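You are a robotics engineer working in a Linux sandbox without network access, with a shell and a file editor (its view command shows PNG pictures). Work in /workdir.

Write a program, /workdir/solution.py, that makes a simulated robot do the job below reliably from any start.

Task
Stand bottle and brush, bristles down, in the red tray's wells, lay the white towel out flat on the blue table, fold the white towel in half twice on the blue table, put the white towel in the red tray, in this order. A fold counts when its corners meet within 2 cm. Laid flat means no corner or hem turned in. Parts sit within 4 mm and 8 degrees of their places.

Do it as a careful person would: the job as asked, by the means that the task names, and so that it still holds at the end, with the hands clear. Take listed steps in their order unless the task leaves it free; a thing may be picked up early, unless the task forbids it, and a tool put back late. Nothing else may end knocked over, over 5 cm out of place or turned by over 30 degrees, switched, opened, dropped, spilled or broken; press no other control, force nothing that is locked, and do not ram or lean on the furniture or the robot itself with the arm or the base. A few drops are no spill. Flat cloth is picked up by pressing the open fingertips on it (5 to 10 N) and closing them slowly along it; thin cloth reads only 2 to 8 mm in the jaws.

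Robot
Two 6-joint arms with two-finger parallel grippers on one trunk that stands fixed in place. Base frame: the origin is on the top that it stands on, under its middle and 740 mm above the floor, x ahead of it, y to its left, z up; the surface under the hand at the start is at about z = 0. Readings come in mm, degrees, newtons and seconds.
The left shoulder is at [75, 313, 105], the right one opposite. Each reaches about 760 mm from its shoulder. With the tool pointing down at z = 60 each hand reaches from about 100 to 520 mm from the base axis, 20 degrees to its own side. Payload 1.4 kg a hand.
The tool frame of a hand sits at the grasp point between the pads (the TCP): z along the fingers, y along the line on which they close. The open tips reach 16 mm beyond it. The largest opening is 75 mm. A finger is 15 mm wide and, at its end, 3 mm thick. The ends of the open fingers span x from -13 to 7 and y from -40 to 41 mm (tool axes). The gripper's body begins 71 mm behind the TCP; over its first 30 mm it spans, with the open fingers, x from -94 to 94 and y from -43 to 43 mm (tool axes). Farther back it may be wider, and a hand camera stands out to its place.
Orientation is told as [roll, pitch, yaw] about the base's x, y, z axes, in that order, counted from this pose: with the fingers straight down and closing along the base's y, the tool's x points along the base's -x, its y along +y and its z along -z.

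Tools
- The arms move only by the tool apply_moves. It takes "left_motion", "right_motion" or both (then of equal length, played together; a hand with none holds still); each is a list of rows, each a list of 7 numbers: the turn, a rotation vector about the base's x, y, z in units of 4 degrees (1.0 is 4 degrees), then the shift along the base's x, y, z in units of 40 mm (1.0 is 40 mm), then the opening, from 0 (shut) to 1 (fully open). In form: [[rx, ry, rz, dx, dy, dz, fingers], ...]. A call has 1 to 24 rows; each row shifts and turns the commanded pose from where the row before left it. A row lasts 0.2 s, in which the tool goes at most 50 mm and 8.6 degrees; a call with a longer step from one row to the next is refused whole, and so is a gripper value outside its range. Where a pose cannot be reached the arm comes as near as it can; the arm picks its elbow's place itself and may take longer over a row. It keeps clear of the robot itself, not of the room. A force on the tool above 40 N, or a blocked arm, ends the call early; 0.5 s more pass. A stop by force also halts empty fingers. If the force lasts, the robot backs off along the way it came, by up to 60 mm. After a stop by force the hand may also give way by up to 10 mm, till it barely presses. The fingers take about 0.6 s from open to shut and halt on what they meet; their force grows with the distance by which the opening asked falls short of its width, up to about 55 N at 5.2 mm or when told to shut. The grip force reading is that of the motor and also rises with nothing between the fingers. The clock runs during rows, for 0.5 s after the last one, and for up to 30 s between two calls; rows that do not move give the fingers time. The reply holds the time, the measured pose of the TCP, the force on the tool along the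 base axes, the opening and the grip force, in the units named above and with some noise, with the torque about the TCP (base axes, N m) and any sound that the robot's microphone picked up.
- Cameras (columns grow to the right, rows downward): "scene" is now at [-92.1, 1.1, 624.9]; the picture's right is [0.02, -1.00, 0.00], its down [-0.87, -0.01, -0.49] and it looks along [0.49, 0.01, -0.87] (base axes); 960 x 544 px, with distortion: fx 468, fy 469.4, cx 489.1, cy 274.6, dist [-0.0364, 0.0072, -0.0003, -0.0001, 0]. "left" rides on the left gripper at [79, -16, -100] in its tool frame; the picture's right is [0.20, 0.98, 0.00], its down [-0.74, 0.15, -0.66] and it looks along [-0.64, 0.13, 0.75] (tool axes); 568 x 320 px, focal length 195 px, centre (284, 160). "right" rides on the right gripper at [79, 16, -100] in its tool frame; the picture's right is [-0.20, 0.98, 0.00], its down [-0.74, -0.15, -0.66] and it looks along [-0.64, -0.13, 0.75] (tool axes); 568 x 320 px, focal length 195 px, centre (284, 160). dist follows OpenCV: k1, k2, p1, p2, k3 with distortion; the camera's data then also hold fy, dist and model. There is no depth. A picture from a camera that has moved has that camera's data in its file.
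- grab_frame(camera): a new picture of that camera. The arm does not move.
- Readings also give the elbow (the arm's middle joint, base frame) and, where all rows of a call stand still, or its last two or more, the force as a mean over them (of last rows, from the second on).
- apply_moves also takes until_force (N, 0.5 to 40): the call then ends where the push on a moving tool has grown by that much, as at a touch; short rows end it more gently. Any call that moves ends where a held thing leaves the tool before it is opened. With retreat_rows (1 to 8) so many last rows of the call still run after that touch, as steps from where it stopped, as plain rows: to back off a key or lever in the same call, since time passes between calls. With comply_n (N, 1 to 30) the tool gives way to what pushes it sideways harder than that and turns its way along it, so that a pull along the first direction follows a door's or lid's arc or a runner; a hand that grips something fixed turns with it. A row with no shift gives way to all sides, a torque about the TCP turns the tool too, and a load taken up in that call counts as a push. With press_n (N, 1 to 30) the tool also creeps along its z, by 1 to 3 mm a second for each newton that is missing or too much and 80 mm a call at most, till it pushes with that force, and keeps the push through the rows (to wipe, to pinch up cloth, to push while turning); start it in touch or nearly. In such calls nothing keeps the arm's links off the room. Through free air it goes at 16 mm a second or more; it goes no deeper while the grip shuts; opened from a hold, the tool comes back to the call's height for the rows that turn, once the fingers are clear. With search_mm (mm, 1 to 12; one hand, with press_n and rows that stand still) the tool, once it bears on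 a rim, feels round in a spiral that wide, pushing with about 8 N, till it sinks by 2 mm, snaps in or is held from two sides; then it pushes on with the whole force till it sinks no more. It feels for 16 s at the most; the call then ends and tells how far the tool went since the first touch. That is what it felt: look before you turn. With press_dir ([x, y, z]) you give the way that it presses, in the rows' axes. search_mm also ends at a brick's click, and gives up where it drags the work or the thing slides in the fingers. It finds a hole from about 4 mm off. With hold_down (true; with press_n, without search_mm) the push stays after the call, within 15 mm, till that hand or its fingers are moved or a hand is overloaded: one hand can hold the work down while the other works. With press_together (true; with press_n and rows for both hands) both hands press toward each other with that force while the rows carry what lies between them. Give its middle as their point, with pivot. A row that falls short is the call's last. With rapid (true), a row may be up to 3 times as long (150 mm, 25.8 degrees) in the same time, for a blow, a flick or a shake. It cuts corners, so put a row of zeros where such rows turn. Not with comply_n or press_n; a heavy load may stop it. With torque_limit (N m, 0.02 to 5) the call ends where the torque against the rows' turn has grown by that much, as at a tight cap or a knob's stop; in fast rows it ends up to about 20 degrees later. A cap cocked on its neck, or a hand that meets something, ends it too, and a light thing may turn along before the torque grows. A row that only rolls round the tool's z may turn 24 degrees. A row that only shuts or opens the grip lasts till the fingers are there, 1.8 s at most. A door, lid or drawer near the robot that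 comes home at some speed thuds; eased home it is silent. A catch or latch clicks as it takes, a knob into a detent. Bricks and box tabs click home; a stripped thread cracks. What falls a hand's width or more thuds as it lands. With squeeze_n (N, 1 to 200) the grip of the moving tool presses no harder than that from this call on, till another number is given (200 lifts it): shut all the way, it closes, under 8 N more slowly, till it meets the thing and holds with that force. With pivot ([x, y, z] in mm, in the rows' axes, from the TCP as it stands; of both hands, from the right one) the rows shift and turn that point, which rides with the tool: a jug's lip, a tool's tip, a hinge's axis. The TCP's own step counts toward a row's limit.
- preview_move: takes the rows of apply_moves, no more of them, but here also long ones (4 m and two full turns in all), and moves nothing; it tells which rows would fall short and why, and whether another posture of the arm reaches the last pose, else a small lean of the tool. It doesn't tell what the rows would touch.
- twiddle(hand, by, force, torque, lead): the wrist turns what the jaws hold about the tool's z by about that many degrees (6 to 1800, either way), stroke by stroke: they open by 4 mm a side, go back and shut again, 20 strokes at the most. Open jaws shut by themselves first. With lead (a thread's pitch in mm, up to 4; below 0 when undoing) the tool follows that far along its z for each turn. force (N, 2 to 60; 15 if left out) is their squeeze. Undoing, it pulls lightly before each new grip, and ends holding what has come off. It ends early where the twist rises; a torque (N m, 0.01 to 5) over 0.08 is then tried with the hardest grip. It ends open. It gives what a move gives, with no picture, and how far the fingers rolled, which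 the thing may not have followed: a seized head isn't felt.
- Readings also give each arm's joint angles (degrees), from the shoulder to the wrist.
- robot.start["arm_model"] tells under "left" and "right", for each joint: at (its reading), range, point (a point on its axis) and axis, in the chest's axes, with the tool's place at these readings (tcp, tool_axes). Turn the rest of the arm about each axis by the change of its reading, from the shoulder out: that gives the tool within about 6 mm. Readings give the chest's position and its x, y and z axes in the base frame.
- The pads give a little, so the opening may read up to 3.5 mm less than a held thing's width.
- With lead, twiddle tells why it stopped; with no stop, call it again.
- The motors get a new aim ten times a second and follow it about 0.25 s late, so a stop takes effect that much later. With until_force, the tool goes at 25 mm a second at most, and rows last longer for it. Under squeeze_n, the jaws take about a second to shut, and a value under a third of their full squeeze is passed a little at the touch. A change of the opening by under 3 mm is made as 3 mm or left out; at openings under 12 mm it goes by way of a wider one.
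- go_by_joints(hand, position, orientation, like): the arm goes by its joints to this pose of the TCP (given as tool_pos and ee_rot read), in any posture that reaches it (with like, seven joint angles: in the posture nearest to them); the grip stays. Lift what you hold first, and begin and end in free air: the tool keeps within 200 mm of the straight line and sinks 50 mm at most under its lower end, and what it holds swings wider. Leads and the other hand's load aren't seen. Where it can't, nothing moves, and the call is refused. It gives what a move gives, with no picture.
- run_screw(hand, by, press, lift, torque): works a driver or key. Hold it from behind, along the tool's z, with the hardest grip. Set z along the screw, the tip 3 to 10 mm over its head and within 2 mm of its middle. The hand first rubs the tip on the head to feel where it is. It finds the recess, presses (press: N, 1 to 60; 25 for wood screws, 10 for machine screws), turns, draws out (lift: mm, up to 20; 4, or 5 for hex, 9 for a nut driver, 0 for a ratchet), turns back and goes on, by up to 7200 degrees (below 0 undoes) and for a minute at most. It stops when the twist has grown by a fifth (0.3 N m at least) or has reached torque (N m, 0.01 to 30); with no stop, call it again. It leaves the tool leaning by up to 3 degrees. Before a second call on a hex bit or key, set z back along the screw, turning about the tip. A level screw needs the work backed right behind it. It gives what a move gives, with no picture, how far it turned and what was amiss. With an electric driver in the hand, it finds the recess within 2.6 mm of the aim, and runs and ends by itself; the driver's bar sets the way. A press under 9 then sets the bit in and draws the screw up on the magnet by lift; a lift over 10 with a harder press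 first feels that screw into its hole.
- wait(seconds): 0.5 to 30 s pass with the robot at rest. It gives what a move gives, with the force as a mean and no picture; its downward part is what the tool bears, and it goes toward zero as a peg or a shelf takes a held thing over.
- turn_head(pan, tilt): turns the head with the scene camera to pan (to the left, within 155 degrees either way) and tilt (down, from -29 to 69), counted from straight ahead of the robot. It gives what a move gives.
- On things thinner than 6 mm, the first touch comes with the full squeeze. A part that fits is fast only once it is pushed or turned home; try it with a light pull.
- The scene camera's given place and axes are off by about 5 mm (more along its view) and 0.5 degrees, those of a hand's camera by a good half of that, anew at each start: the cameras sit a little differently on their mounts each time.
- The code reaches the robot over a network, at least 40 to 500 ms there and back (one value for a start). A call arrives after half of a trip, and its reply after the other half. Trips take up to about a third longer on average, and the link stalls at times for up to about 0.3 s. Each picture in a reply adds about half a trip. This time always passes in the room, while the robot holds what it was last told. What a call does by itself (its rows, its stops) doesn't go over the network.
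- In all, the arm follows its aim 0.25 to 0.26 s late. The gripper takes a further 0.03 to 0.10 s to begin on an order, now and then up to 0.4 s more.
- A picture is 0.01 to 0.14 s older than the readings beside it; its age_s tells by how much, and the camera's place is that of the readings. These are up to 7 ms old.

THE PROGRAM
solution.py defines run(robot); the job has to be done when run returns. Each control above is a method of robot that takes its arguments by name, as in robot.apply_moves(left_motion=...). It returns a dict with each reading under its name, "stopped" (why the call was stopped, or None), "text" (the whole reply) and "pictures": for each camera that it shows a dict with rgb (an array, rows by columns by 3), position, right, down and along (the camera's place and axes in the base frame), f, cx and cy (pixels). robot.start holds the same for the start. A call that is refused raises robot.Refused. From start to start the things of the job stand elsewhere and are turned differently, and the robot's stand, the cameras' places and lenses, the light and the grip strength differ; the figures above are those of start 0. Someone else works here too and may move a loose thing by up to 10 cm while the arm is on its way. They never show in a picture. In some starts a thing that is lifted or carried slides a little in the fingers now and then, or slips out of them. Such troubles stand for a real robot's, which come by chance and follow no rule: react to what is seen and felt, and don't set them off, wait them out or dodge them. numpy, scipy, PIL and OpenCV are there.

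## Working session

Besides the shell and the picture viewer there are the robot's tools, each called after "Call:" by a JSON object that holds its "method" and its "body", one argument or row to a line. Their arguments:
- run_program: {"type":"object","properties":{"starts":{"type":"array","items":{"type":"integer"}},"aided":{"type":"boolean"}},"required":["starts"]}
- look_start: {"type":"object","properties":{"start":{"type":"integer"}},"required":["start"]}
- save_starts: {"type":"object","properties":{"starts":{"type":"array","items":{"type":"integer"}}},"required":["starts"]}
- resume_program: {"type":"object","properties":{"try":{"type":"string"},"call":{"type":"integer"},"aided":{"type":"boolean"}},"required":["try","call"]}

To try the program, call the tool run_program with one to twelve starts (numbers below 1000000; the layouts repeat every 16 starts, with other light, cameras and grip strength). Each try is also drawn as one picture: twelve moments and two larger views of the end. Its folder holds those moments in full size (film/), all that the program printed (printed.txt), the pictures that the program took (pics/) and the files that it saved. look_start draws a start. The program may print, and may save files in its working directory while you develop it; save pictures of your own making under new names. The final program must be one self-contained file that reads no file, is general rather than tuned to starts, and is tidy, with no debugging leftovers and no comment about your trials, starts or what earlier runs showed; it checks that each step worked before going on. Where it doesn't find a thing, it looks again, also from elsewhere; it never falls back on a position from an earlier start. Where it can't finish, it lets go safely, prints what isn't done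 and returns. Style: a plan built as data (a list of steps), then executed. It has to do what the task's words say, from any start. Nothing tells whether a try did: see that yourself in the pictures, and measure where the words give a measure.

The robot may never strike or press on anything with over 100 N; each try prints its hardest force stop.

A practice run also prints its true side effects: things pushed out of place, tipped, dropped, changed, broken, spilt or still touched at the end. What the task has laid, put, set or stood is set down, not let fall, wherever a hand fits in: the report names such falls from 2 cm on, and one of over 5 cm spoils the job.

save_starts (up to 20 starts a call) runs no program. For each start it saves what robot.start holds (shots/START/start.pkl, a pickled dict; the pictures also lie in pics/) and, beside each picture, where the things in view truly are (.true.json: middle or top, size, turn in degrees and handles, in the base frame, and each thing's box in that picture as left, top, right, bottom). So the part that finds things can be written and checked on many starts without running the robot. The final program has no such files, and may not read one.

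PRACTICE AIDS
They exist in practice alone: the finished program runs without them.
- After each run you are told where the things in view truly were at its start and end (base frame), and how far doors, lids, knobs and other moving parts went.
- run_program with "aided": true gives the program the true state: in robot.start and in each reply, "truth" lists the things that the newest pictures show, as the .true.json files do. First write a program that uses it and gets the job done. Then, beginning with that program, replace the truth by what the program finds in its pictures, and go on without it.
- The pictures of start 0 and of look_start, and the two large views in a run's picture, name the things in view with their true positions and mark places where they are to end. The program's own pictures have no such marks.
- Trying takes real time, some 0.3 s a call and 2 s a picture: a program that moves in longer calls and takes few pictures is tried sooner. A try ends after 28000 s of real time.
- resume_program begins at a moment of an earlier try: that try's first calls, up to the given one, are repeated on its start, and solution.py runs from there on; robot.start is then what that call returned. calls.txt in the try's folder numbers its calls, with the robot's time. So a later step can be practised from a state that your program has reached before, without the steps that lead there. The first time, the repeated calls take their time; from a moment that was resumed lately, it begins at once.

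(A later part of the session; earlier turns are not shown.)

```bash
cd /workdir; ls; wc -l src/*.py; cat src/i_cloth.py
```

```text
dev
final_072.py
final_085.py
pics
runs
shots
solution.py
src
src_028
src_029
src_030
src_036
src_043
src_047
src_048
src_051
src_070
src_071
src_079
src_085
start0
  131 src/a_geom.py
  153 src/b_rig.py
   68 src/c_view.py
  119 src/d_shapes.py
  108 src/e_find.py
   50 src/f_cell.py
  330 src/g_parts.py
  149 src/h_towel.py
  479 src/i_cloth.py
   72 src/z_plan.py
 1659 total
# ---------------------------------------------------------------- handling the towel

# The opening to begin with, the inner fingertip's depth from the hem, the fingers' tilt toward the cloth, the push,
# and how well the hand's picture has to agree with the towel's outline.
Pinch = namedtuple("Pinch", "gap depth tilt force agreement")
FINE_PINCH, FIRM_PINCH = Pinch(32, 17, 17, 4, 0.72), Pinch(34, 18, 12, 5, 0.72)
MIDDLING_PINCH, DEEP_PINCH = Pinch(42, 27, 9, 5, 0.68), Pinch(50, 34, 10, 7, 0.5)
INWARD = {"left": -1, "right": 1}


def lowest_tip(rotation, gap):
    """How far the lower fingertip lies under the tool's point."""
    return abs(rotation[2, 1]) * gap / 2 - rotation[2] @ BETWEEN_TIPS


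def tool_pose(hand, tips, rotation):
    """The pose that has the fingertips at a point, with the rotation or as near to it as the arm allows."""
    rotation = within_reach(hand, tips - rotation @ BETWEEN_TIPS + 8 * UP, rotation)
    return tips - rotation @ BETWEEN_TIPS, rotation


def touch_down(rig, hand, force):
    rig.nudge({hand: UP * (lowest_tip(rig.rotation(hand), rig.gap[hand]) + 5 - rig.position(hand)[2])},
              pace=6, until_force=12)
    rig.press([hand], force)
    if rig.position(hand)[2] - lowest_tip(rig.rotation(hand), rig.gap[hand]) > 26:
        raise Trouble("the fingers have not come down to the table")


def pinch(cell, hand, towel, spot, aside, inward, yaw, style, hover=30.0, trust=(40, 40), error=0.0):
    """Pinch up the hem at aside from a spot of the outline; gives what seen_by_hand made of that spot.

    The spot is moved by the error already known, then by the hand's own sighting: by trust at most, along the hem
    and across it.
    """
    rig, spot = cell.rig, spot + error
    place = at_height(spot + aside + inward * style.depth / 2, hover + 25)
    outward = level(place - ARM_FOOT[hand])

    def pose(spot, twist):
        rotation = leaned(hand, place + 12 * outward, pointing(facing(yaw + twist), inward, style.tilt),
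                          outward - min(outward @ inward, 0) * inward)
        if rotation is None or -rotation[2, 2] < np.cos(np.radians(58)):
            raise Trouble("the towel is out of reach")
        inner_tip = rotation @ (BETWEEN_TIPS + [0, np.sign(rotation[:, 1] @ inward) * style.gap / 2, 0])
        return at_height(spot + aside + inward * style.depth - turn(-UP * twist) @ inner_tip,
                         hover + lowest_tip(rotation, style.gap)), rotation

    rig.travel({hand: pose(spot, 0)}, gap=style.gap)
    rig.settle({hand: pose(spot, 0)[0]}, 4.0)
    if all(rig.gap.values()):
        still_there(cell, towel)
    seen, twist = seen_by_hand(cell, hand, towel.moved(error), spot, style.agreement)
    spot = spot + sum(way * np.clip((seen - spot) @ way, -most, most)
                      for way, most in zip((left_of(inward), inward), trust))
    rig.go(hand, *pose(spot, twist), pace=20)
    rig.settle({hand: pose(spot, twist)[0]}, 1.5)
    touch_down(rig, hand, style.force)
    SHOW('pressed', [hand])  #D
    count, still = int(style.gap / 8), (0 * UP, 0 * UP)
    closing = [(0 * UP, inward * 0.45 * style.gap / count, style.gap * (1 - row / count))
               for row in range(1, count + 1)]
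    rig.play({hand: [(*still, style.gap)] * 2 + closing + [(*still, 0)] * 3},
             press_n=style.force, press_dir=[0, 0, -1], squeeze_n=200)
    rig.tighten(hand)
    rig.lift_off([hand])
    SHOW('pinched', [hand])  #D
    if rig.opening(hand) < 1.2:
        raise Trouble("the fingers have taken too little of the towel")
    return spot, twist


def carry(rig, paths, pace):
    if not rig.move(paths, pace=pace):
        raise Trouble("a hand was stopped while it carried the towel")
    still_holding(rig, paths)


def slide(cell, towel, spots, ways):
    """Press on the cloth at a spot for each hand and slide it along the table."""
    rig, hovers = cell.rig, {}
    for hand, yaw in zip(HANDS, (-120, -45)):
        farther = max(spots[hand], spots[hand] + ways[hand], key=lambda spot: span(spot - ARM_FOOT[hand]))
        hovers[hand] = tool_pose(hand, spots[hand] + 40 * UP, tool_pose(hand, farther + 40 * UP, facing(yaw))[1])
    rig.travel(hovers, gap=16)
    rig.settle({hand: hovers[hand][0] for hand in HANDS}, 4.0)
    still_there(cell, towel)
    for hand in HANDS:
        rig.nudge({hand: UP * (12 - rig.fingertips(hand)[2])}, pace=6, until_force=12)
    rig.press(HANDS, 5)
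    SHOW('slide')  #D
    rig.nudge(ways, pace=12, press_n=5, press_dir=[0, 0, -1])
    SHOW('slid'); NOTE('ways', *ways.values())  #D
    rig.lift_off(HANDS)
    rig.shift(HANDS, 40 * UP, pace=20)


def towel_lane(cell, margin=23):
    """The y of the towel's left and right end where it lies between the tray and the blue table's right edge."""
    right = cell.table[0, 1] + margin
    return {"left": right + TOWEL_LENGTH, "right": right}


def nearest_hem(y, spare=0.0):
    """The least x at which the right hand can still work at a hem, with so much room to spare."""
    foot_x, foot_y, _ = ARM_FOOT["right"]
    return max(172.0 + spare, foot_x + np.sqrt(max((150 + spare) ** 2 - (y - foot_y) ** 2, 0)))


# ---------------------------------------------------------------- laying it flat

def take_long_edge(cell, towel):
    """Pull the towel's left edge straight by its far corner, then take its near corner too."""
    rig = cell.rig
    corner, _, back = towel.corner(heading(45))
    pinch(cell, "right", towel, corner, 40 * back, left_of(back), bearing(-back), DEEP_PINCH, hover=40, trust=(10, 10))
    start = rig.position("right")
    pulled = np.array([615.0, min(start[1], -110.0), 60.0])
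    trailing = towel.corner(heading(140))[0]
    trailing = pulled + min(span(trailing - pulled), 385) * level(trailing - pulled)
    edge = -np.degrees(np.arcsin(np.clip((trailing[1] + 220) / 350, 0.5, 0.75)))
    swung = np.minimum(at_height(trailing + 350 * heading(edge), 70), pulled[0])
    carry(rig, {"right": [(start + 25 * UP, rig.rotation("right")), (pulled, facing(0)), (swung, facing(-30))]}, 15)

    for _ in range(5):
        towel = survey_towel(cell, ["left"])
        corner, _, short_edge = towel.corner(heading(edge + 140))
        crowding = corner[1] + 45 - cell.in_tray([0, -165, 0])[1]
        if crowding > 0:
            carry(rig, {"right": [(rig.position("right") + heading(-62) * (1.6 * crowding + 15), facing(-30))]}, 15)
            continue
        try:
            pinch(cell, "left", towel, corner, 14 * left_of(short_edge), short_edge, bearing(short_edge) + 90,
                  DEEP_PINCH)
            return
        except Trouble:
            rig.withdraw(["left"])
    carry(rig, {"right": [(np.array([240.0, -180.0, 70.0]), facing(0))]}, 15)
    raise Trouble("the towel's second corner could not be taken")


def take_near_corners(cell, towel, asides, styles):
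    """Pinch the near hem aside from both corners with the first style that holds; gives what pinch gives."""
    sightings = {}
    for hand in HANDS:
        inward = -INWARD[hand] * left_of(level(asides[hand]))
        for style in styles:
            try:
                sightings[hand] = pinch(cell, hand, towel, towel.near[hand], asides[hand], inward,
                                        bearing(inward) - 90, style)
                break
            except Trouble:
                if cell.rig.gap[hand] or style is styles[-1]:
                    raise
                cell.rig.withdraw([hand])
    return sightings


def lay_towel(cell, margins, lag):
    """Hang the towel up by the held edge and lay it down away from the robot, the left hand behind by lag.

    The loose hem is first dragged a little way, which pulls it out where it has landed tucked under.
    """
    rig, lane = cell.rig, towel_lane(cell)
    rows = {hand: lane[hand] + INWARD[hand] * margins[hand] for hand in HANDS}
    nearest = next(x for x in range(185, 300, 5)
                   if leaned("right", np.array([x, rows["right"], 325]), facing(-90)) is not None)
    hung = {"left": np.array([nearest - lag, rows["left"], 325]), "right": np.array([nearest, rows["right"], 325])}

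    held = {hand: rig.position(hand) for hand in HANDS}
    yaws = {hand: yaw_of(rig.rotation(hand)) for hand in HANDS}
    first, last = (points["right"] - points["left"] for points in (held, hung))
    centre, goal = held["left"] + first / 2, np.array([340, hung["left"][1] + last[1] / 2, 325])
    paths = {hand: [] for hand in HANDS}
    for share in np.arange(1, 9) / 8:
        half = heading(bearing(first) * (1 - share) + bearing(last) * share) \
            * (span(first) * (1 - share) + span(last) * share) / 2
        point = centre + (goal - centre) * [share, share, share ** 0.6]
        for hand in HANDS:
            paths[hand].append((point + INWARD[hand] * half, facing(yaws[hand] * (1 - share) - 90 * share)))
    carry(rig, paths, 25)

    cell.look('scene')  #D
    stations = ((60, 330), (0, 325), (5, 288), (45, 271), (103, 256),
                (148, 216), (203, 153), (256, 88), (296, 48), (328, 35))
    carry(rig, {hand: [(at_height(hung[hand] + [x, 0, 0], z), facing(-90)) for x, z in stations] for hand in HANDS}, 19)
    SHOW('laid')  #D
    rig.fingers(HANDS, 45, rows=2)
    rig.shift(HANDS, [22, 0, 5], 70 * UP, pace=14)


def smooth_towel(cell, towel):
    """Draw the towel square and taut by two corners."""
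    lane, nearest = towel_lane(cell), min(corner[0] for corner in towel.near.values())
    least = nearest_hem(lane["right"], 16)
    if nearest > least + 8:
        corners, outward, x = towel.near, -towel.ahead, max(min(nearest - 35, 220), least)
    else:
        corners, outward = towel.far, towel.ahead
        x = min(max(max(corner[0] for corner in towel.far.values()) + 20, least + TOWEL_WIDTH + 10), 535)
    slide(cell, towel, {hand: corners[hand] - 30 * outward + 32 * INWARD[hand] * towel.left for hand in HANDS},
          {hand: np.array([x, lane[hand] - 4 * INWARD[hand], 0]) - corners[hand] for hand in HANDS})


def turn_over(cell, towel):
    """Take the towel up by its near corners and lay it down anew."""
    margin = max(12, (TOWEL_LENGTH - towel.lengths()[0]) / 2)
    crowding = np.clip(towel.near["left"][1] + 25 - cell.in_tray([0, -165, 0])[1], 0, 40)
    hems = {"left": towel.corner(towel.left - towel.ahead)[2], "right": towel.corner(-towel.left - towel.ahead)[1]}
    take_near_corners(cell, towel, {"left": (13 + crowding) * hems["left"], "right": 17 * hems["right"]},
                      (MIDDLING_PINCH, DEEP_PINCH))
    lay_towel(cell, {"left": margin + crowding, "right": margin}, 5)


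def flatten_towel(cell):
    """Spread a crumpled towel; smooth one that is laid out, or turn it over where smoothing is not enough."""
    towel = survey_towel(cell)
    spread, before, cell.towel_was = towel.area / TOWEL_LENGTH / TOWEL_WIDTH, cell.towel_was, "missed"
    lengths = towel.lengths() / TOWEL_LENGTH
    laid_out = spread > 0.78 and lengths.min() > 0.8 or spread > 0.68 and lengths[1] > 0.93
    if not laid_out:
        take_long_edge(cell, towel)
        lay_towel(cell, {"left": 18, "right": 36}, 55 if cell.rig.opening("left") > 3.9 else 12)
        cell.towel_was = "laid"
    elif before == "smoothed" and not towel.is_flat() or before == "laid" and spread < 0.93:
        turn_over(cell, towel)
        cell.towel_was = "laid"
    else:
        cell.towel_was = "smoothed"
        smooth_towel(cell, towel)


def towel_lies_flat(cell):
    """Flat, all on the blue table, and with room for a hand at both near corners."""
    towel = survey_towel(cell)
    NOTE('flat', towel.lengths(), towel.depths(), towel.is_flat(), round(towel.area / TOWEL_LENGTH / TOWEL_WIDTH, 3))  #D
    return (towel.is_flat() and over_table(towel.outline, cell.table, 3).all() and abs(bearing(towel.ahead)) < 5
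            and towel.near["left"][1] < cell.in_tray([0, -165, 0])[1] - 18
            and towel.near["right"][0] > nearest_hem(towel.near["right"][1], 6))


# ---------------------------------------------------------------- folding and stowing it

def fold_away(cell):
    """First fold: both hands lay the near corners on the far ones.

    They stop short by the lip that unrolls from the fingers. The upper layer is laid a little to the right,
    for it comes out longer on the inside of the second fold.
    """
    rig, towel = cell.rig, survey_towel(cell)
    ahead = level(sum(towel.far.values()) - sum(towel.near.values()))
    inward = {hand: INWARD[hand] * left_of(ahead) for hand in HANDS}
    offsets = {"left": 24.5 * inward["left"] - 11.5 * ahead, "right": 8.5 * inward["right"] - 8 * ahead}
    room = min(towel.near["right"][0] - nearest_hem(towel.near["right"][1]), towel.near["left"][0] - 160)
    pull = -ahead * np.clip(room, 8, 85)
    starts, far, twists = {}, {}, {}
    sightings = take_near_corners(cell, towel, {"left": 13 * inward["left"], "right": 17 * inward["right"]},
                                  (FINE_PINCH, FIRM_PINCH, MIDDLING_PINCH))
    for hand, (near, twists[hand]) in sightings.items():
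        starts[hand] = near + (offsets[hand] @ inward[hand]) * inward[hand] + pull
        far[hand] = towel.far[hand] + near - towel.near[hand] + pull
        NOTE('held', hand, rig.fingertips(hand) - near)  #D
    cell.look('scene')  #D

    def pose(hand, share, z):
        tips = at_height(starts[hand] + share * (far[hand] + offsets[hand] - starts[hand]), z)
        position, rotation = tool_pose(hand, tips, facing(bearing(ahead) - 90 + twists[hand]))
        return position + share * sag(rotation) * (UP - 0.65 * left_of(ahead)), rotation

    def arc(*stations):
        return {hand: [pose(hand, *station) for station in stations] for hand in HANDS}

    def sight():
        far.update({hand: corner_seen(cell, hand, far[hand], ahead, inward[hand]) for hand in HANDS})

    def miss(hand):
        return (far[hand] + offsets[hand] - rig.fingertips(hand)) @ ahead

    def close_in(share, z, within):
        carry(rig, arc((share, z)), 10)
        rig.settle({hand: pose(hand, share, z)[0] for hand in HANDS}, within)

    def take_back(hand):
        done = (rig.fingertips(hand) - starts[hand]) @ ahead / TOWEL_WIDTH
        rig.move({hand: [pose(hand, share, z) for share, z in stations[::-1] if share <= max(done, 0)]}, pace=16)

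    stations = (0.0, 16), (0.08, 45), (0.28, 88), (0.5, 103), (0.7, 84), (0.8, 58), (0.86, 44)
    carry(rig, arc(stations[0]), 8)
    SHOW('pulled'); cell.look('scene')  #D
    try:
        carry(rig, arc(*stations[1:]), 16)
    except Trouble:
        for hand in sorted(HANDS, key=rig.opening):
            take_back(hand) if rig.opening(hand) > EMPTY else rig.withdraw([hand])
        raise
    sight()
    close_in(0.965, 30, 2.0)
    sight()
    close_in(1.0, 20, 1.5)
    sight()
    with suppress(Trouble):
        way = level(rig.rotation("left")[:, 1])
        hem = cloth_beyond(cell.look("left"), rig.fingertips("left") - 16 * UP + 16 * left_of(way), way)
        lip = 17 + np.clip(8 * (rig.opening("left") - 2.3), -4, 4)
        NOTE('hem', hem, lip, round(miss('left'), 1))  #D
        far["left"] = far["left"] + ahead * np.clip(hem - lip - miss("left"), -8, 8)
    if max(abs(miss(hand)) for hand in HANDS) > 1.5:
        NOTE('chase')  #D
        carry(rig, arc((1.0, 34)), 10)
        close_in(1.0, 20, 1.2)
    SHOW('over'); NOTE('tips', rig.fingertips('left'), rig.fingertips('right')); cell.look('left'); cell.look('right'); cell.look('scene')  #D
    rig.play({hand: [(0 * UP, 4 * ahead, gap) for gap in (14, 28)] for hand in HANDS})
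    rig.shift(HANDS, 14 * ahead + 6 * UP, 70 * UP, pace=12)


def folded_once(cell):
    towel = survey_towel(cell)
    NOTE('size', towel.lengths(), towel.depths())  #D
    return towel.measures(TOWEL_LENGTH, TOWEL_WIDTH / 2, 18)


def folded_twice(cell):
    towel = survey_towel(cell)
    NOTE('size', towel.lengths(), towel.depths())  #D
    return towel.measures(TOWEL_LENGTH / 2, TOWEL_WIDTH / 2, 38)


def draw_strip(cell):
    """Slide the folded strip in line with the tray, with room for a hand between them."""
    towel, lane = survey_towel(cell), towel_lane(cell, 18)
    length, back = towel.lengths().mean(), towel.depths().mean() / 2 - 38
    ends = {hand: (towel.near[hand] + towel.far[hand]) / 2 for hand in HANDS}
    goals = {hand: np.array([cell.tray[0][0] - 3, lane["right"] + length * (hand == "left"), 0]) for hand in HANDS}
    along = level(ends["left"] - ends["right"])
    spots = {hand: ends[hand] + 60 * INWARD[hand] * along + back * left_of(along) for hand in HANDS}
    slide(cell, towel, spots, {hand: goals[hand] + [-back, 60 * INWARD[hand], 0] - spots[hand] for hand in HANDS})


def strip_in_line(cell):
    towel = survey_towel(cell)
    ends = {hand: (towel.near[hand] + towel.far[hand]) / 2 for hand in HANDS}
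    NOTE('in line', *ends.values())  #D
    return (towel.measures(TOWEL_LENGTH, TOWEL_WIDTH / 2, 30) and over_table(towel.outline, cell.table, 0).all()
            and all(abs(end[0] - cell.tray[0][0]) < 24 for end in ends.values())
            and ends["left"][1] < cell.in_tray([0, -165, 0])[1] - 36)


def fold_across(cell):
    """Second fold: the right hand lays the strip's left end on its right end, crease on crease."""
    rig, towel = cell.rig, survey_towel(cell)
    across = level(towel.far["right"] + towel.near["right"] - towel.far["left"] - towel.near["left"])
    ahead, grip = left_of(across), 76
    marks, middles = {}, {}
    for hand, outward in (("left", -across), ("right", across)):
        crease = towel.edge(towel.near[hand] + 40 * ahead - 35 * outward, -ahead)
        marks[hand], middles[hand] = (towel.edge(crease + depth * ahead, outward) for depth in (20, grip))

    def pose(tips, twist, tilt, lean=0.0):
        return tool_pose("right", tips, pointing(pointing(facing(bearing(ahead) + twist), ahead, lean), -across, tilt))

    def sight(end, tilt):
        rig.travel({"right": pose(marks[end] + 10 * ahead + 36 * UP, 0, tilt)}, gap=12)
        seen, twist = seen_by_hand(cell, "right", towel, marks[end])
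        return seen - marks[end], twist

    def reach(tips, twist):
        rig.go("right", *pose(tips, twist, 40), pace=10)
        rig.settle({"right": pose(tips, twist, 40)[0]}, 1.2)

    def margins(tips, twist):
        """How far the crease lies behind the fingertips, and the strip's right end beside them."""
        view, (back, outward) = cell.look("right"), (turn(UP * twist) @ way for way in (-ahead, across))
        return (55 + cloth_beyond(view, tips + 55 * back - 20 * outward, back),
                cloth_beyond(view, tips + 16 * back, outward))

    end_error, last_twist = sight("right", 40)
    trial = middles["right"] + end_error - 14 * ahead - 24 * across
    reach(trial + 30 * UP, last_twist - 7)
    rig.bear_down("right", 3)
    top = rig.fingertips("right")[2]
    SHOW('touch', ['right']); NOTE('touch margins', rig.fingertips('right'), 0, 0)  #D
    rig.lift_off(["right"])
    reach(trial + (top + 15) * UP, last_twist - 7)
    behind, beyond = margins(at_height(rig.fingertips("right"), top), last_twist)
    target = at_height(rig.fingertips("right") + (grip + 3 - behind) * ahead + (beyond - 6.5) * across, top + 15)
    NOTE('dry', beyond, behind, rig.fingertips('right'), middles['right'], end_error)  #D

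    error = sight("left", -MIDDLING_PINCH.tilt)[0]
    _, twist = pinch(cell, "right", towel, middles["left"], 0 * UP, across, bearing(ahead), MIDDLING_PINCH,
                     hover=34, trust=(0, 20), error=error)
    start, last_twist = rig.fingertips("right"), last_twist - 7
    lean = max(np.degrees(np.arcsin(rig.rotation("right")[:, 2] @ ahead)) - 3, 0)
    target = target + lean * across
    NOTE('held', start, 0, 0, lean, middles['left'], error); cell.look('scene')  #D

    def arc(*stations):
        return {"right": [pose(at_height(start + share * (target - start), z), twist + share * (last_twist - twist),
                               tilt, lean) for share, z, tilt in stations]}

    carry(rig, arc((0.08, 62, -8), (0.28, 127, 0), (0.5, 156, 15), (0.7, 137, 30), (0.86, 96, 40), (0.94, 56, 40)), 16)
    SHOW('short', ['right']); cell.look('scene'); cell.look('right')  #D
    carry(rig, arc((1.0, target[2], 40)), 10)
    rig.settle({"right": arc((1.0, target[2], 40))["right"][0][0]}, 1.2)
    SHOW('over', ['right']); NOTE('tips', rig.fingertips('right'), target); cell.look('right'); cell.look('scene')  #D
    rig.fingers(["right"], 22, rows=2)
    rig.shift(["right"], 25 * across + 15 * UP, 10 * across + 55 * UP, pace=12)


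def scoop_crease(cell, towel, crease):
    """Slide the left hand's lower finger under the packet's crease and close on all its layers."""
    rig, inward, gap = cell.rig, -towel.left, 54
    rotation = pointing(facing(bearing(towel.ahead)), inward, 63)
    hover = crease - 42 * inward + 25 * UP - rotation @ (BETWEEN_TIPS + [0, gap / 2, 0])
    rig.travel({"left": (hover, rotation)}, gap=gap)
    rig.settle({"left": hover}, 2.5)
    still_there(cell, towel)
    touch_down(rig, "left", 4)
    floor = rig.position("left")[2]
    rig.lift_off(["left"], 2)
    for way in (17, 22):
        rig.nudge({"left": way * inward}, pace=7.5)
        rig.bear_down("left", 2, floor + 2.5, rows=4)
    if rig.position("left")[2] > floor + 4.5:
        raise Trouble("the finger has not come down beside the crease")
    rig.nudge({"left": 15 * inward + 2 * UP}, pace=5)
    SHOW('under', ['left']); cell.look('left')  #D
    openings = *range(gap - 4, 20, -4), 14, 7, 0, 0
    rig.play({"left": [(0 * UP, -1.2 * UP * (20 < opening < 46), opening) for opening in openings]})


def nip_crease(cell, crease):
    """Take the packet's crease from above, as is needed where it lies by or in the tray."""
    rig = cell.rig
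    if cell.from_tray(crease)[1] > 70:
        raise Trouble("no hand fits between the towel and the wells")
    rig.travel({"left": tool_pose("left", crease + cell.tray_shift + [0, -10, 80], facing(0))}, gap=44)
    rig.nudge({"left": -55 * UP}, pace=6, until_force=12)
    rig.press(["left"], 5, rows=10)
    rig.fingers(["left"], 0, rows=7, press_n=5, press_dir=[0, 0, -1])


def stow_towel(cell):
    """Take the packet by its crease and draw it over the rim into the tray, until its open end is inside too."""
    rig, towel = cell.rig, survey_towel(cell)
    crease = towel.edge((sum(towel.near.values()) + sum(towel.far.values())) / 4 + 15 * towel.ahead, towel.left)
    if cell.from_tray(crease)[1] < -320:
        scoop_crease(cell, towel, crease)
    else:
        nip_crease(cell, crease)
    rig.tighten("left")
    rig.lift_off(["left"])
    SHOW('crease', ['left']); cell.look('scene'); cell.look('left')  #D
    still_holding(rig, ["left"])

    def poses(*stations):
        return [(cell.in_tray([15, y, z]) + cell.tray_shift, pointing(facing(0), heading(-90), tilt))
                for y, z, tilt in stations if y > min(cell.from_tray(crease)[1], 10)]

    lifted = rig.position("left") + [0, 25, 28], pointing(rig.rotation("left"), heading(90), 13)
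    carry(rig, {"left": [lifted] + poses((-250, 85, 35), (-180, 125, 30), (-80, 135, 30))}, 14)
    SHOW('raised', ['left']); cell.look('scene')  #D
    carry(rig, {"left": poses((-20, 112, 30), (20, 77, 15), (42, 46, 0))}, 14)
    more = 0.0
    while more < 35 and (end := packet_end(cell)) < -143:
        more += min(-138 - end, 13)
        NOTE('more', more, end)  #D
        carry(rig, {"left": poses((42 + more, 46, -0.6 * more))}, 10)
    NOTE('more', more)  #D
    SHOW('stowed', ['left']); cell.look('scene')  #D
    rig.fingers(["left"], 36)
    rig.shift(["left"], [0, -10 - more, 90], pace=15)


def towel_in_tray(cell):
    outline = cell.from_tray(survey_towel(cell).outline)
    NOTE('in tray', outline.min(0), outline.max(0))  #D
    return bool(np.all((outline[:, :2] > [-110, -163]) & (outline[:, :2] < [130, 125])))
```

```bash
cd /workdir; cat src/h_towel.py; cat src/z_plan.py
```

```text
# ---------------------------------------------------------------- seeing the towel

TOWEL_LENGTH, TOWEL_WIDTH = 420.0, 295.0


class Towel:
    """The towel's outline on the table, clockwise from above, as the scene camera sees it."""

    def __init__(self, outline):
        outline = outline[::-1] if cv2.contourArea(outline[:, :2].astype(np.float32), True) > 0 else outline
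        self.outline = along_loop(outline, outline[:, :2], 1.0)[0]
        flat = self.outline[:, :2].astype(np.float32)
        self.area = cv2.contourArea(flat)
        self.ahead = heading(wrapped(cv2.minAreaRect(flat)[2], 90))
        self.left = left_of(self.ahead)
        self.far, self.near = ({hand: self.corner(way * self.ahead + side * self.left)[0]
                                for hand, side in zip(HANDS, (1, -1))} for way in (1, -1))

    def corner(self, direction):
        """The outline's outermost point toward a direction, and the ways along the outline from it."""
        index = int(np.argmax(self.outline @ direction))
        run = lambda steps: np.take(self.outline, index + steps, 0, mode="wrap")
        return (at_height(run(0), 0), *(level(run(way * 110) - run(way * 20)) for way in (1, -1)))

    def edge(self, inside, direction):
        """Where the outline lies from a point within it toward a direction."""
        offsets = self.outline - at_height(inside, self.outline[0, 2])
        beside = (abs(offsets @ left_of(direction)) < 12) & (offsets @ direction > 0)
        if not beside.any():
            raise Trouble("the towel has not the shape that it should have")
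        return at_height(inside, 0) + direction * np.median(offsets[beside] @ direction)

    def moved(self, shift):
        return Towel(self.outline + shift)

    def lengths(self):
        """From left to right, at the near and at the far edge."""
        return np.array([span(row["left"] - row["right"]) for row in (self.near, self.far)])

    def depths(self):
        """From near to far, at the left and at the right end."""
        return np.array([span(self.far[hand] - self.near[hand]) for hand in HANDS])

    def measures(self, length, depth, bulge):
        """Whether the outline has about this size; a crease makes it look larger by up to its bulge."""
        excess = np.r_[self.lengths() - length, self.depths() - depth]
        return bool(np.all((excess > -30) & (excess < bulge)))

    def is_flat(self):
        """A turned-in corner or hem, or a ruck, shortens a side or takes from the area."""
        lengths, depths = self.lengths(), self.depths()
        return (self.area > 0.957 * TOWEL_LENGTH * TOWEL_WIDTH and np.ptp(lengths) < 27 and np.ptp(depths) < 20
                and 0.95 < depths.min() / lengths.max() * TOWEL_LENGTH / TOWEL_WIDTH < 1.1)


def find_towel(view, table, arms=()):
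    """The largest white patch on the table; arms are points along the upper arms, which are white too."""
    white = view.mask("white") * (view.light > 0.25)
    for point in arms:
        radius = 42 * view.focal[0] / max((point - view.origin) @ view.axes[2], 100)
        cv2.circle(white, tuple(int(pixel) for pixel in view.project(point)), int(radius), 0, -1)
    points = grid(table[0] + [40, 2], table[1] + [25, 0], 1.0, 5)
    bright = np.pad(despeckled(sample(white, view.project(points)) > 0.5, 5), 20)
    padded = cv2.morphologyEx(bright, cv2.MORPH_CLOSE, cv2.getStructuringElement(cv2.MORPH_ELLIPSE, (17, 17)))
    patches = blobs(padded[20:-20, 20:-20], 8000)
    if not patches:
        return None
    contour = max(cv2.findContours(patches[0].astype(np.uint8), cv2.RETR_EXTERNAL, cv2.CHAIN_APPROX_NONE)[0], key=len)
    contour = cv2.approxPolyDP(contour, 1.0, True)[:, 0]
    return Towel(points[contour[:, 1], contour[:, 0]])


def survey_towel(cell, hands=HANDS):
    """The towel as it is seen with these hands parked."""
    cell.park(hands)
    arms = [point for hand in hands
            for point in np.linspace(ARM_FOOT[hand] + 105 * UP, cell.rig.now[hand + "_elbow"], 20)]
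    return cell.survey(lambda view: find_towel(view, cell.table, arms), "towel", park=False)


def still_there(cell, towel):
    """Make sure that the bare table does not show where the towel lay."""
    view, ways = cell.look("scene"), np.roll(towel.outline, -12, 0) - np.roll(towel.outline, 12, 0)
    inside = towel.outline[None] - 9 * np.array([left_of(level(way)) for way in ways])
    bare = sample(view.mask("table") * (1 - view.mask("white")) * (view.light > -0.35), view.project(inside))
    NOTE('still there', round(float(bare.mean()), 3))  #D
    if bare.mean() > 0.12:
        raise Trouble("the towel has been moved")


def packet_end(cell):
    """The y, in the tray's axes, at which the white of the packet begins."""
    view, points = cell.look("scene"), grid((-60, -230), (60, -60), 2.0, 18)
    white = despeckled(sample(view.mask("white"), view.project(cell.tray[0] + points @ cell.tray[1].T)) > 0.5, 5)
    return points[white.mean(1) > 0.25, 0, 1].min(initial=-60)


def corner_seen(cell, hand, guess, ahead, inward):
    """The end of the far hem near a guess, as a hand sees it."""
    view, points = cell.look(hand), grid(guess - 50, guess + 50, 0.5, 4 + sag(cell.rig.rotation(hand)))
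    white = view.mask("white")
    bare_beyond = sample(view.mask("table") * (1 - white), view.project(points + 6 * ahead))
    patches = blobs(despeckled(sample(white, view.project(points)) * bare_beyond > 0.5, 3), 150)
    if not patches:
        return guess
    corner = at_height(points[patches[0]][np.argmax(points[patches[0]] @ (ahead - inward))], 0)
    NOTE('corner', hand, guess, corner - guess)  #D
    return corner if abs(corner - guess).max() < 45 else guess


def cloth_beyond(view, start, way):
    """How far the cloth reaches from a point in a direction."""
    steps = np.arange(-8, 45, 0.5)
    points = start + steps[:, None, None] * way + np.arange(-4.5, 5)[:, None] * left_of(way)
    bare = np.mean(sample(view.red - view.blue, view.project(points)) < 0.25, 1) > 0.5
    if not bare.any():
        raise Trouble("the towel's edge is not where it was")
    return steps[bare].min()


def seen_by_hand(cell, hand, towel, spot, least=0.72):
    """Where a spot of the towel's outline lies for a hand, and by how much that hand must turn to be true to it."""
    view, half, slack = cell.look(hand), 70, 40
    marks = view.mask("white") - view.mask("table") * (1 - view.mask("white"))
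    around = grid(spot - half - slack, spot + half + slack - 0.5, 1.0, 0)
    known = np.where(over_table(around, cell.table, 4), -1, around[..., 1] < cell.table[0, 1] - 14).astype(np.float32)
    cv2.fillPoly(known, [np.round(towel.outline[:, :2] - around[0, 0, :2]).astype(np.int32)], 1)
    window = grid((-half, -half), (half, half), 1.0, 4)
    weight = np.exp(-np.sum(window[..., :2] ** 2, 2) / 2 / 34 ** 2)
    steps = -grid((-slack, -slack), (slack + 1, slack + 1), 1.0, 0)
    seen = spot
    for _ in range(2):
        fits = []
        for twist in range(-10, 11, 2):
            points = seen + window @ turn(UP * twist).T
            patch = (sample(marks, view.project(points)) * weight).astype(np.float32)
            match = cv2.matchTemplate(known, patch, cv2.TM_CCORR) / (abs(patch).sum() + 1e-6)
            places = seen + steps @ turn(UP * twist).T
            merit = match - 3e-5 * np.sum((places - spot) ** 2, 2) - 1e-4 * twist ** 2
            best = np.unravel_index(np.argmax(merit), merit.shape)
            fits.append((merit[best], match[best], places[best], twist))
        _, agreement, seen, twist = max(fits, key=lambda fit: fit[0])
    NOTE('hand sees', hand, spot, seen - spot, twist, round(agreement, 2))  #D
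    if agreement < least:
        raise Trouble("the towel is not where it was")
    tool = at_height(cell.rig.position(hand), 0)
    return tool + turn(-UP * twist) @ (seen - tool), twist




# ---------------------------------------------------------------- the plan

# A step that builds on the one before is tried again only while that one's result still holds.
Step = namedtuple("Step", "name act worked tries builds_on_last")
PLAN = [
    Step("stand the bottle in its well",
         lambda cell: stand_part(cell, "bottle"), lambda cell: part_stands(cell, "bottle"), 8, False),
    Step("stand the brush in its well",
         lambda cell: stand_part(cell, "brush"), lambda cell: part_stands(cell, "brush"), 8, False),
    Step("lay the towel out flat", flatten_towel, towel_lies_flat, 12, False),
    Step("fold the towel in half", fold_away, folded_once, 4, True),
    Step("draw the folded towel in line with the tray", draw_strip, strip_in_line, 5, True),
    Step("fold the towel in half again", fold_across, folded_twice, 4, True),
    Step("put the towel in the tray", stow_towel, towel_in_tray, 3, False),
]


def let_go(cell):
    """Set down whatever the hands hold, and take them away."""
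    rig = cell.rig
    for hand in HANDS:
        if rig.gap[hand] == 0:
            rig.fingers([hand], 0, rows=2)
            if rig.opening(hand) > 12:
                rig.bear_down(hand, 4, floor=45)
            elif rig.opening(hand) > EMPTY:
                x, y, _ = rig.position(hand)
                rig.go(hand, [min(x, cell.table[1, 0] - 60), y, 40], pace=10, until_force=12)
    rig.withdraw(HANDS)


def attempt(cell, step):
    try:
        NOTE('STEP', step.act.__name__); _WATCH[0] = step.name.split()[2] if 'stand' in step.name else 'towel'  #D
        step.act(cell)
    except (Trouble, cell.robot.Refused) as trouble:
        print(f"{step.name}: {trouble}")
        SHOW('trouble')  #D
        with suppress(Trouble, cell.robot.Refused):
            let_go(cell)


def holds(cell, step):
    try:
        return step.worked(cell)
    except (Trouble, cell.robot.Refused) as trouble:
        print(f"{step.name}: {trouble}")
        return False


def can_begin(cell, index):
    return not PLAN[index].builds_on_last or holds(cell, PLAN[index - 1])


def run(robot):
    cell, index, tries_left = Cell(robot), 0, [step.tries for step in PLAN]
    while index < len(PLAN) and tries_left[index]:
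        tries_left[index] -= 1
        attempt(cell, PLAN[index])
        NOTE('CHECK', PLAN[index].name)  #D
        if holds(cell, PLAN[index]):
            index += 1
        elif not can_begin(cell, index):
            if not can_begin(cell, index - 1):
                break
            index -= 1
    undone = [step for step in PLAN[:min(index, len(PARTS))] if not holds(cell, step)] + PLAN[index:]
    if undone:
        print("Not done:", "; ".join(step.name for step in undone))
    NOTE('STEP end'); cell.look('scene')  #D
```

```bash
cd /workdir; cat src/f_cell.py src/b_rig.py; ls runs/085_start227 runs/085_start228
```

```text
# ---------------------------------------------------------------- the workplace

class Cell:
    """The robot with its cameras, and what it has last seen of the table and the tray."""

    def __init__(self, robot):
        self.robot, self.rig = robot, Rig(robot)
        self.camera_offsets = {hand: camera_offset(View(robot.start["pictures"][hand]), self.rig.position(hand),
                                                   self.rig.rotation(hand), self.rig.opening(hand)) for hand in HANDS}
        self.table = self.tray = None
        self.head = None
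        self.towel_was = None
        self.tray_shift = np.zeros(3)

    def look(self, camera):
        picture = self.robot.grab_frame(camera=camera)["pictures"][camera]
        return View(picture, self.rig.rotation(camera) @ self.camera_offsets[camera] if camera in HANDS else 0.0)

    def park(self, hands=HANDS):
        """Swing the arms out to the sides, where they hide nothing."""
        goals = {hand: (ARM_FOOT[hand] + radius * heading(angle) + 190 * UP, facing(angle))
                 for hand, radius, angle in (("left", 350, 92), ("right", 460, -94)) if hand in hands}
        goals = {hand: goal for hand, goal in goals.items() if span(goal[0] - self.rig.position(hand)) > 30}
        if goals:
            self.rig.travel(goals)

    def survey(self, finder, name, park=True):
        """What finder makes of the scene camera's picture; the head turns elsewhere while it finds nothing."""
        if park:
            self.park()
        for head in ((0, 55), (25, 45), (-25, 45), (0, 66)):
            if head != self.head:
                self.robot.turn_head(pan=head[0], tilt=head[1])
                self.head = head
            view = self.look("scene")
            if self.table is None:
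                self.table = find_table(view)
            self.tray = find_tray(view) or self.tray
            found = finder(view) if self.table is not None and self.tray else None
            if found is not None:
                return found
        raise Trouble(f"the {name} is not to be seen")

    def in_tray(self, point):
        return self.tray[0] + self.tray[1] @ point

    def from_tray(self, points):
        return (points - self.tray[0]) @ self.tray[1]



# ---------------------------------------------------------------- the robot

class Rig:
    """The robot, moved from where its readings say that it is."""

    def __init__(self, robot):
        self.robot = robot
        self.now = robot.start
        self.gap = {hand: self.opening(hand) if self.opening(hand) > 12 else 0.0 for hand in HANDS}

    def position(self, hand):
        return np.array(self.now[hand + "_tool_pos"], float)

    def rotation(self, hand):
        return Rotation.from_euler("xyz", self.now[hand + "_ee_rot"], degrees=True).as_matrix() @ FINGERS_DOWN

    def opening(self, hand):
        return float(self.now[hand + "_opening"])

    def cut_short(self):
        return bool(self.now["stopped"]) or any("out of reach" in key for key in self.now)

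    def play(self, steps, **options):
        """Run rows given per hand as (turn, shift, opening); False if they ended early."""
        rows = {hand + "_motion": [[*map(float, np.r_[np.divide(spin, 4), np.divide(shift, 40)]),
                                    float(np.clip(gap / FULL_OPENING, 0, 1))] for spin, shift, gap in own]
                for hand, own in steps.items()}
        for hand, own in steps.items():
            self.gap[hand] = own[-1][2]
        for first in range(0, len(next(iter(rows.values()))), 24):
            self.now = self.robot.apply_moves(**{key: own[first:first + 24] for key, own in rows.items()}, **options)
            if self.cut_short():
                return False
        return True

    def move(self, paths, pace=35.0, gap=None, **options):
        """Take one or both hands through lists of (position, rotation), leaning where the reach needs it."""
        last = {hand: (self.position(hand), self.rotation(hand)) for hand in paths}
        sent = dict(last)
        steps = {hand: [] for hand in paths}
        for goals in zip(*paths.values()):
            legs = {hand: (np.asarray(p, float) - last[hand][0], turn_between(last[hand][1], r))
                    for hand, (p, r) in zip(paths, goals)}
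            count = max(int(np.ceil(max(np.linalg.norm(shift) / pace, np.linalg.norm(spin) / 7.0, 1e-6)))
                        for shift, spin in legs.values())
            for _ in range(count):
                rows = {}
                for hand, (shift, spin) in legs.items():
                    p, r = last[hand] = last[hand][0] + shift / count, turn(spin / count) @ last[hand][1]
                    r = within_reach(hand, p, r)
                    rows[hand] = turn_between(sent[hand][1], r), p - sent[hand][0]
                    sent[hand] = p, r
                parts = max(int(np.linalg.norm(spin) / 8.2) + 1 for spin, _ in rows.values())
                for hand, (spin, shift) in rows.items():
                    steps[hand] += [(spin / parts, shift / parts, self.gap[hand] if gap is None else gap)] * parts
        return self.play(steps, **options)

    def go(self, hand, position, rotation=None, **options):
        return self.move({hand: [(position, self.rotation(hand) if rotation is None else rotation)]}, **options)

    def shift(self, hands, *steps, **options):
        """Take the hands through the same steps one after the other."""
        return self.move({hand: [(self.position(hand) + way, self.rotation(hand)) for way in np.cumsum(steps, 0)]
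                          for hand in hands}, **options)

    def travel(self, goals, height=185.0, gap=None):
        """Rise, swing round the arms' feet clear of all that stands, and come down at (position, rotation)."""
        paths = {}
        for hand, (position, rotation) in goals.items():
            ends = [(self.position(hand), self.rotation(hand)), (np.asarray(position, float), rotation)]
            polar = np.array([[span(p - ARM_FOOT[hand]), bearing(p - ARM_FOOT[hand]),
                               wrapped(yaw_of(r) - bearing(p - ARM_FOOT[hand])), max(p[2], height)] for p, r in ends])
            paths[hand] = [(at_height(ends[0][0], polar[0, 3]), ends[0][1])]
            for share in np.arange(1, 6) / 5:
                radius, angle, roll, z = polar[0] + share * (polar[1] - polar[0])
                tilt = sum(weight * turn_between(facing(yaw_of(r)), r) @ facing(yaw_of(r))
                           for weight, (_, r) in zip((1 - share, share), ends))
                point = ARM_FOOT[hand] + radius * heading(angle) + z * UP
                paths[hand].append((point, facing(angle + roll) @ turn(tilt)))
            paths[hand].append(ends[1])
        arrived = self.move(paths, pace=45, gap=gap)
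        short = max(np.linalg.norm(goal[0] - self.position(hand)) for hand, goal in goals.items())
        if not arrived and (self.now["stopped"] or short > 25):
            raise Trouble("an arm was stopped on its way")

    def nudge(self, shifts, pace=20.0, **options):
        """Shift the hands' commands as they are, without turning the tools."""
        count = int(max(np.linalg.norm(shift) for shift in shifts.values()) / pace) + 1
        return self.play({hand: [(0 * UP, np.divide(shift, count), self.gap[hand])] * count
                          for hand, shift in shifts.items()}, **options)

    def settle(self, goals, within=1.5):
        """Take up what the soft joints trail behind their goals."""
        for _ in range(4):
            misses = {hand: goal - self.position(hand) for hand, goal in goals.items()}
            misses = {hand: miss for hand, miss in misses.items() if np.linalg.norm(miss) > within}
            if not misses:
                break
            self.nudge(misses)

    def fingertips(self, hand):
        return self.position(hand) + self.rotation(hand) @ BETWEEN_TIPS

    def fingers(self, hands, gap, rows=1, **options):
        return self.play({hand: [(0 * UP, 0 * UP, self.gap[hand] + (gap - self.gap[hand]) * (row + 1) / rows)
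                                 for row in range(rows)] for hand in hands}, **options)

    def tighten(self, hand):
        """Shut the fingers anew, for they may have halted on soft cloth before they grip it."""
        self.fingers([hand], 0, squeeze_n=25)
        self.fingers([hand], 0, squeeze_n=200)

    def press(self, hands, force, rows=7, **options):
        self.play({hand: [(0 * UP, 0 * UP, self.gap[hand])] * rows for hand in hands},
                  press_n=force, press_dir=[0, 0, -1], **options)

    def bear_down(self, hand, force, floor=0.0, rows=8):
        """Press until the tool sinks no more, or has come down to a height."""
        for _ in range(8):
            height = self.position(hand)[2]
            self.press([hand], force, rows)
            if self.position(hand)[2] > height - 2 or self.position(hand)[2] < floor:
                break

    def lift_off(self, hands, rise=6.0):
        """Rise out of a press until the tools really move."""
        goals = {hand: self.position(hand)[2] + rise for hand in hands}
        for _ in range(6):
            low = {hand: UP * (goal - self.position(hand)[2] + 6) for hand, goal in goals.items()
                   if self.position(hand)[2] < goal - 1}
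            if not low:
                break
            self.nudge(low)

    def withdraw(self, hands):
        """Open the fingers where they are and rise; an arm that is at a joint's end rises by its joints."""
        for hand in hands:
            if self.gap[hand] and self.position(hand)[2] > 170:
                continue
            self.fingers([hand], 50, rows=2, squeeze_n=200)
            goal = self.position(hand) + 70 * UP
            if not self.go(hand, goal, pace=20) and self.position(hand)[2] < goal[2] - 35:
                rotation = within_reach(hand, goal + 50 * UP, facing(bearing(goal - ARM_FOOT[hand]))) @ FINGERS_DOWN
                with suppress(self.robot.Refused):
                    self.now = self.robot.go_by_joints(
                        hand=hand, position=(goal + 50 * UP).tolist(),
                        orientation=Rotation.from_matrix(rotation).as_euler("xyz", degrees=True).tolist())


def still_holding(rig, hands, thing="towel"):
    if any(rig.opening(hand) < EMPTY for hand in hands):
        raise Trouble(f"the {thing} is not in the fingers")
runs/085_start227:
calls.txt
film
film.png
pics
printed.txt
solution.py

runs/085_start228:
calls.txt
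film
film.png
pics
printed.txt
solution.py
```

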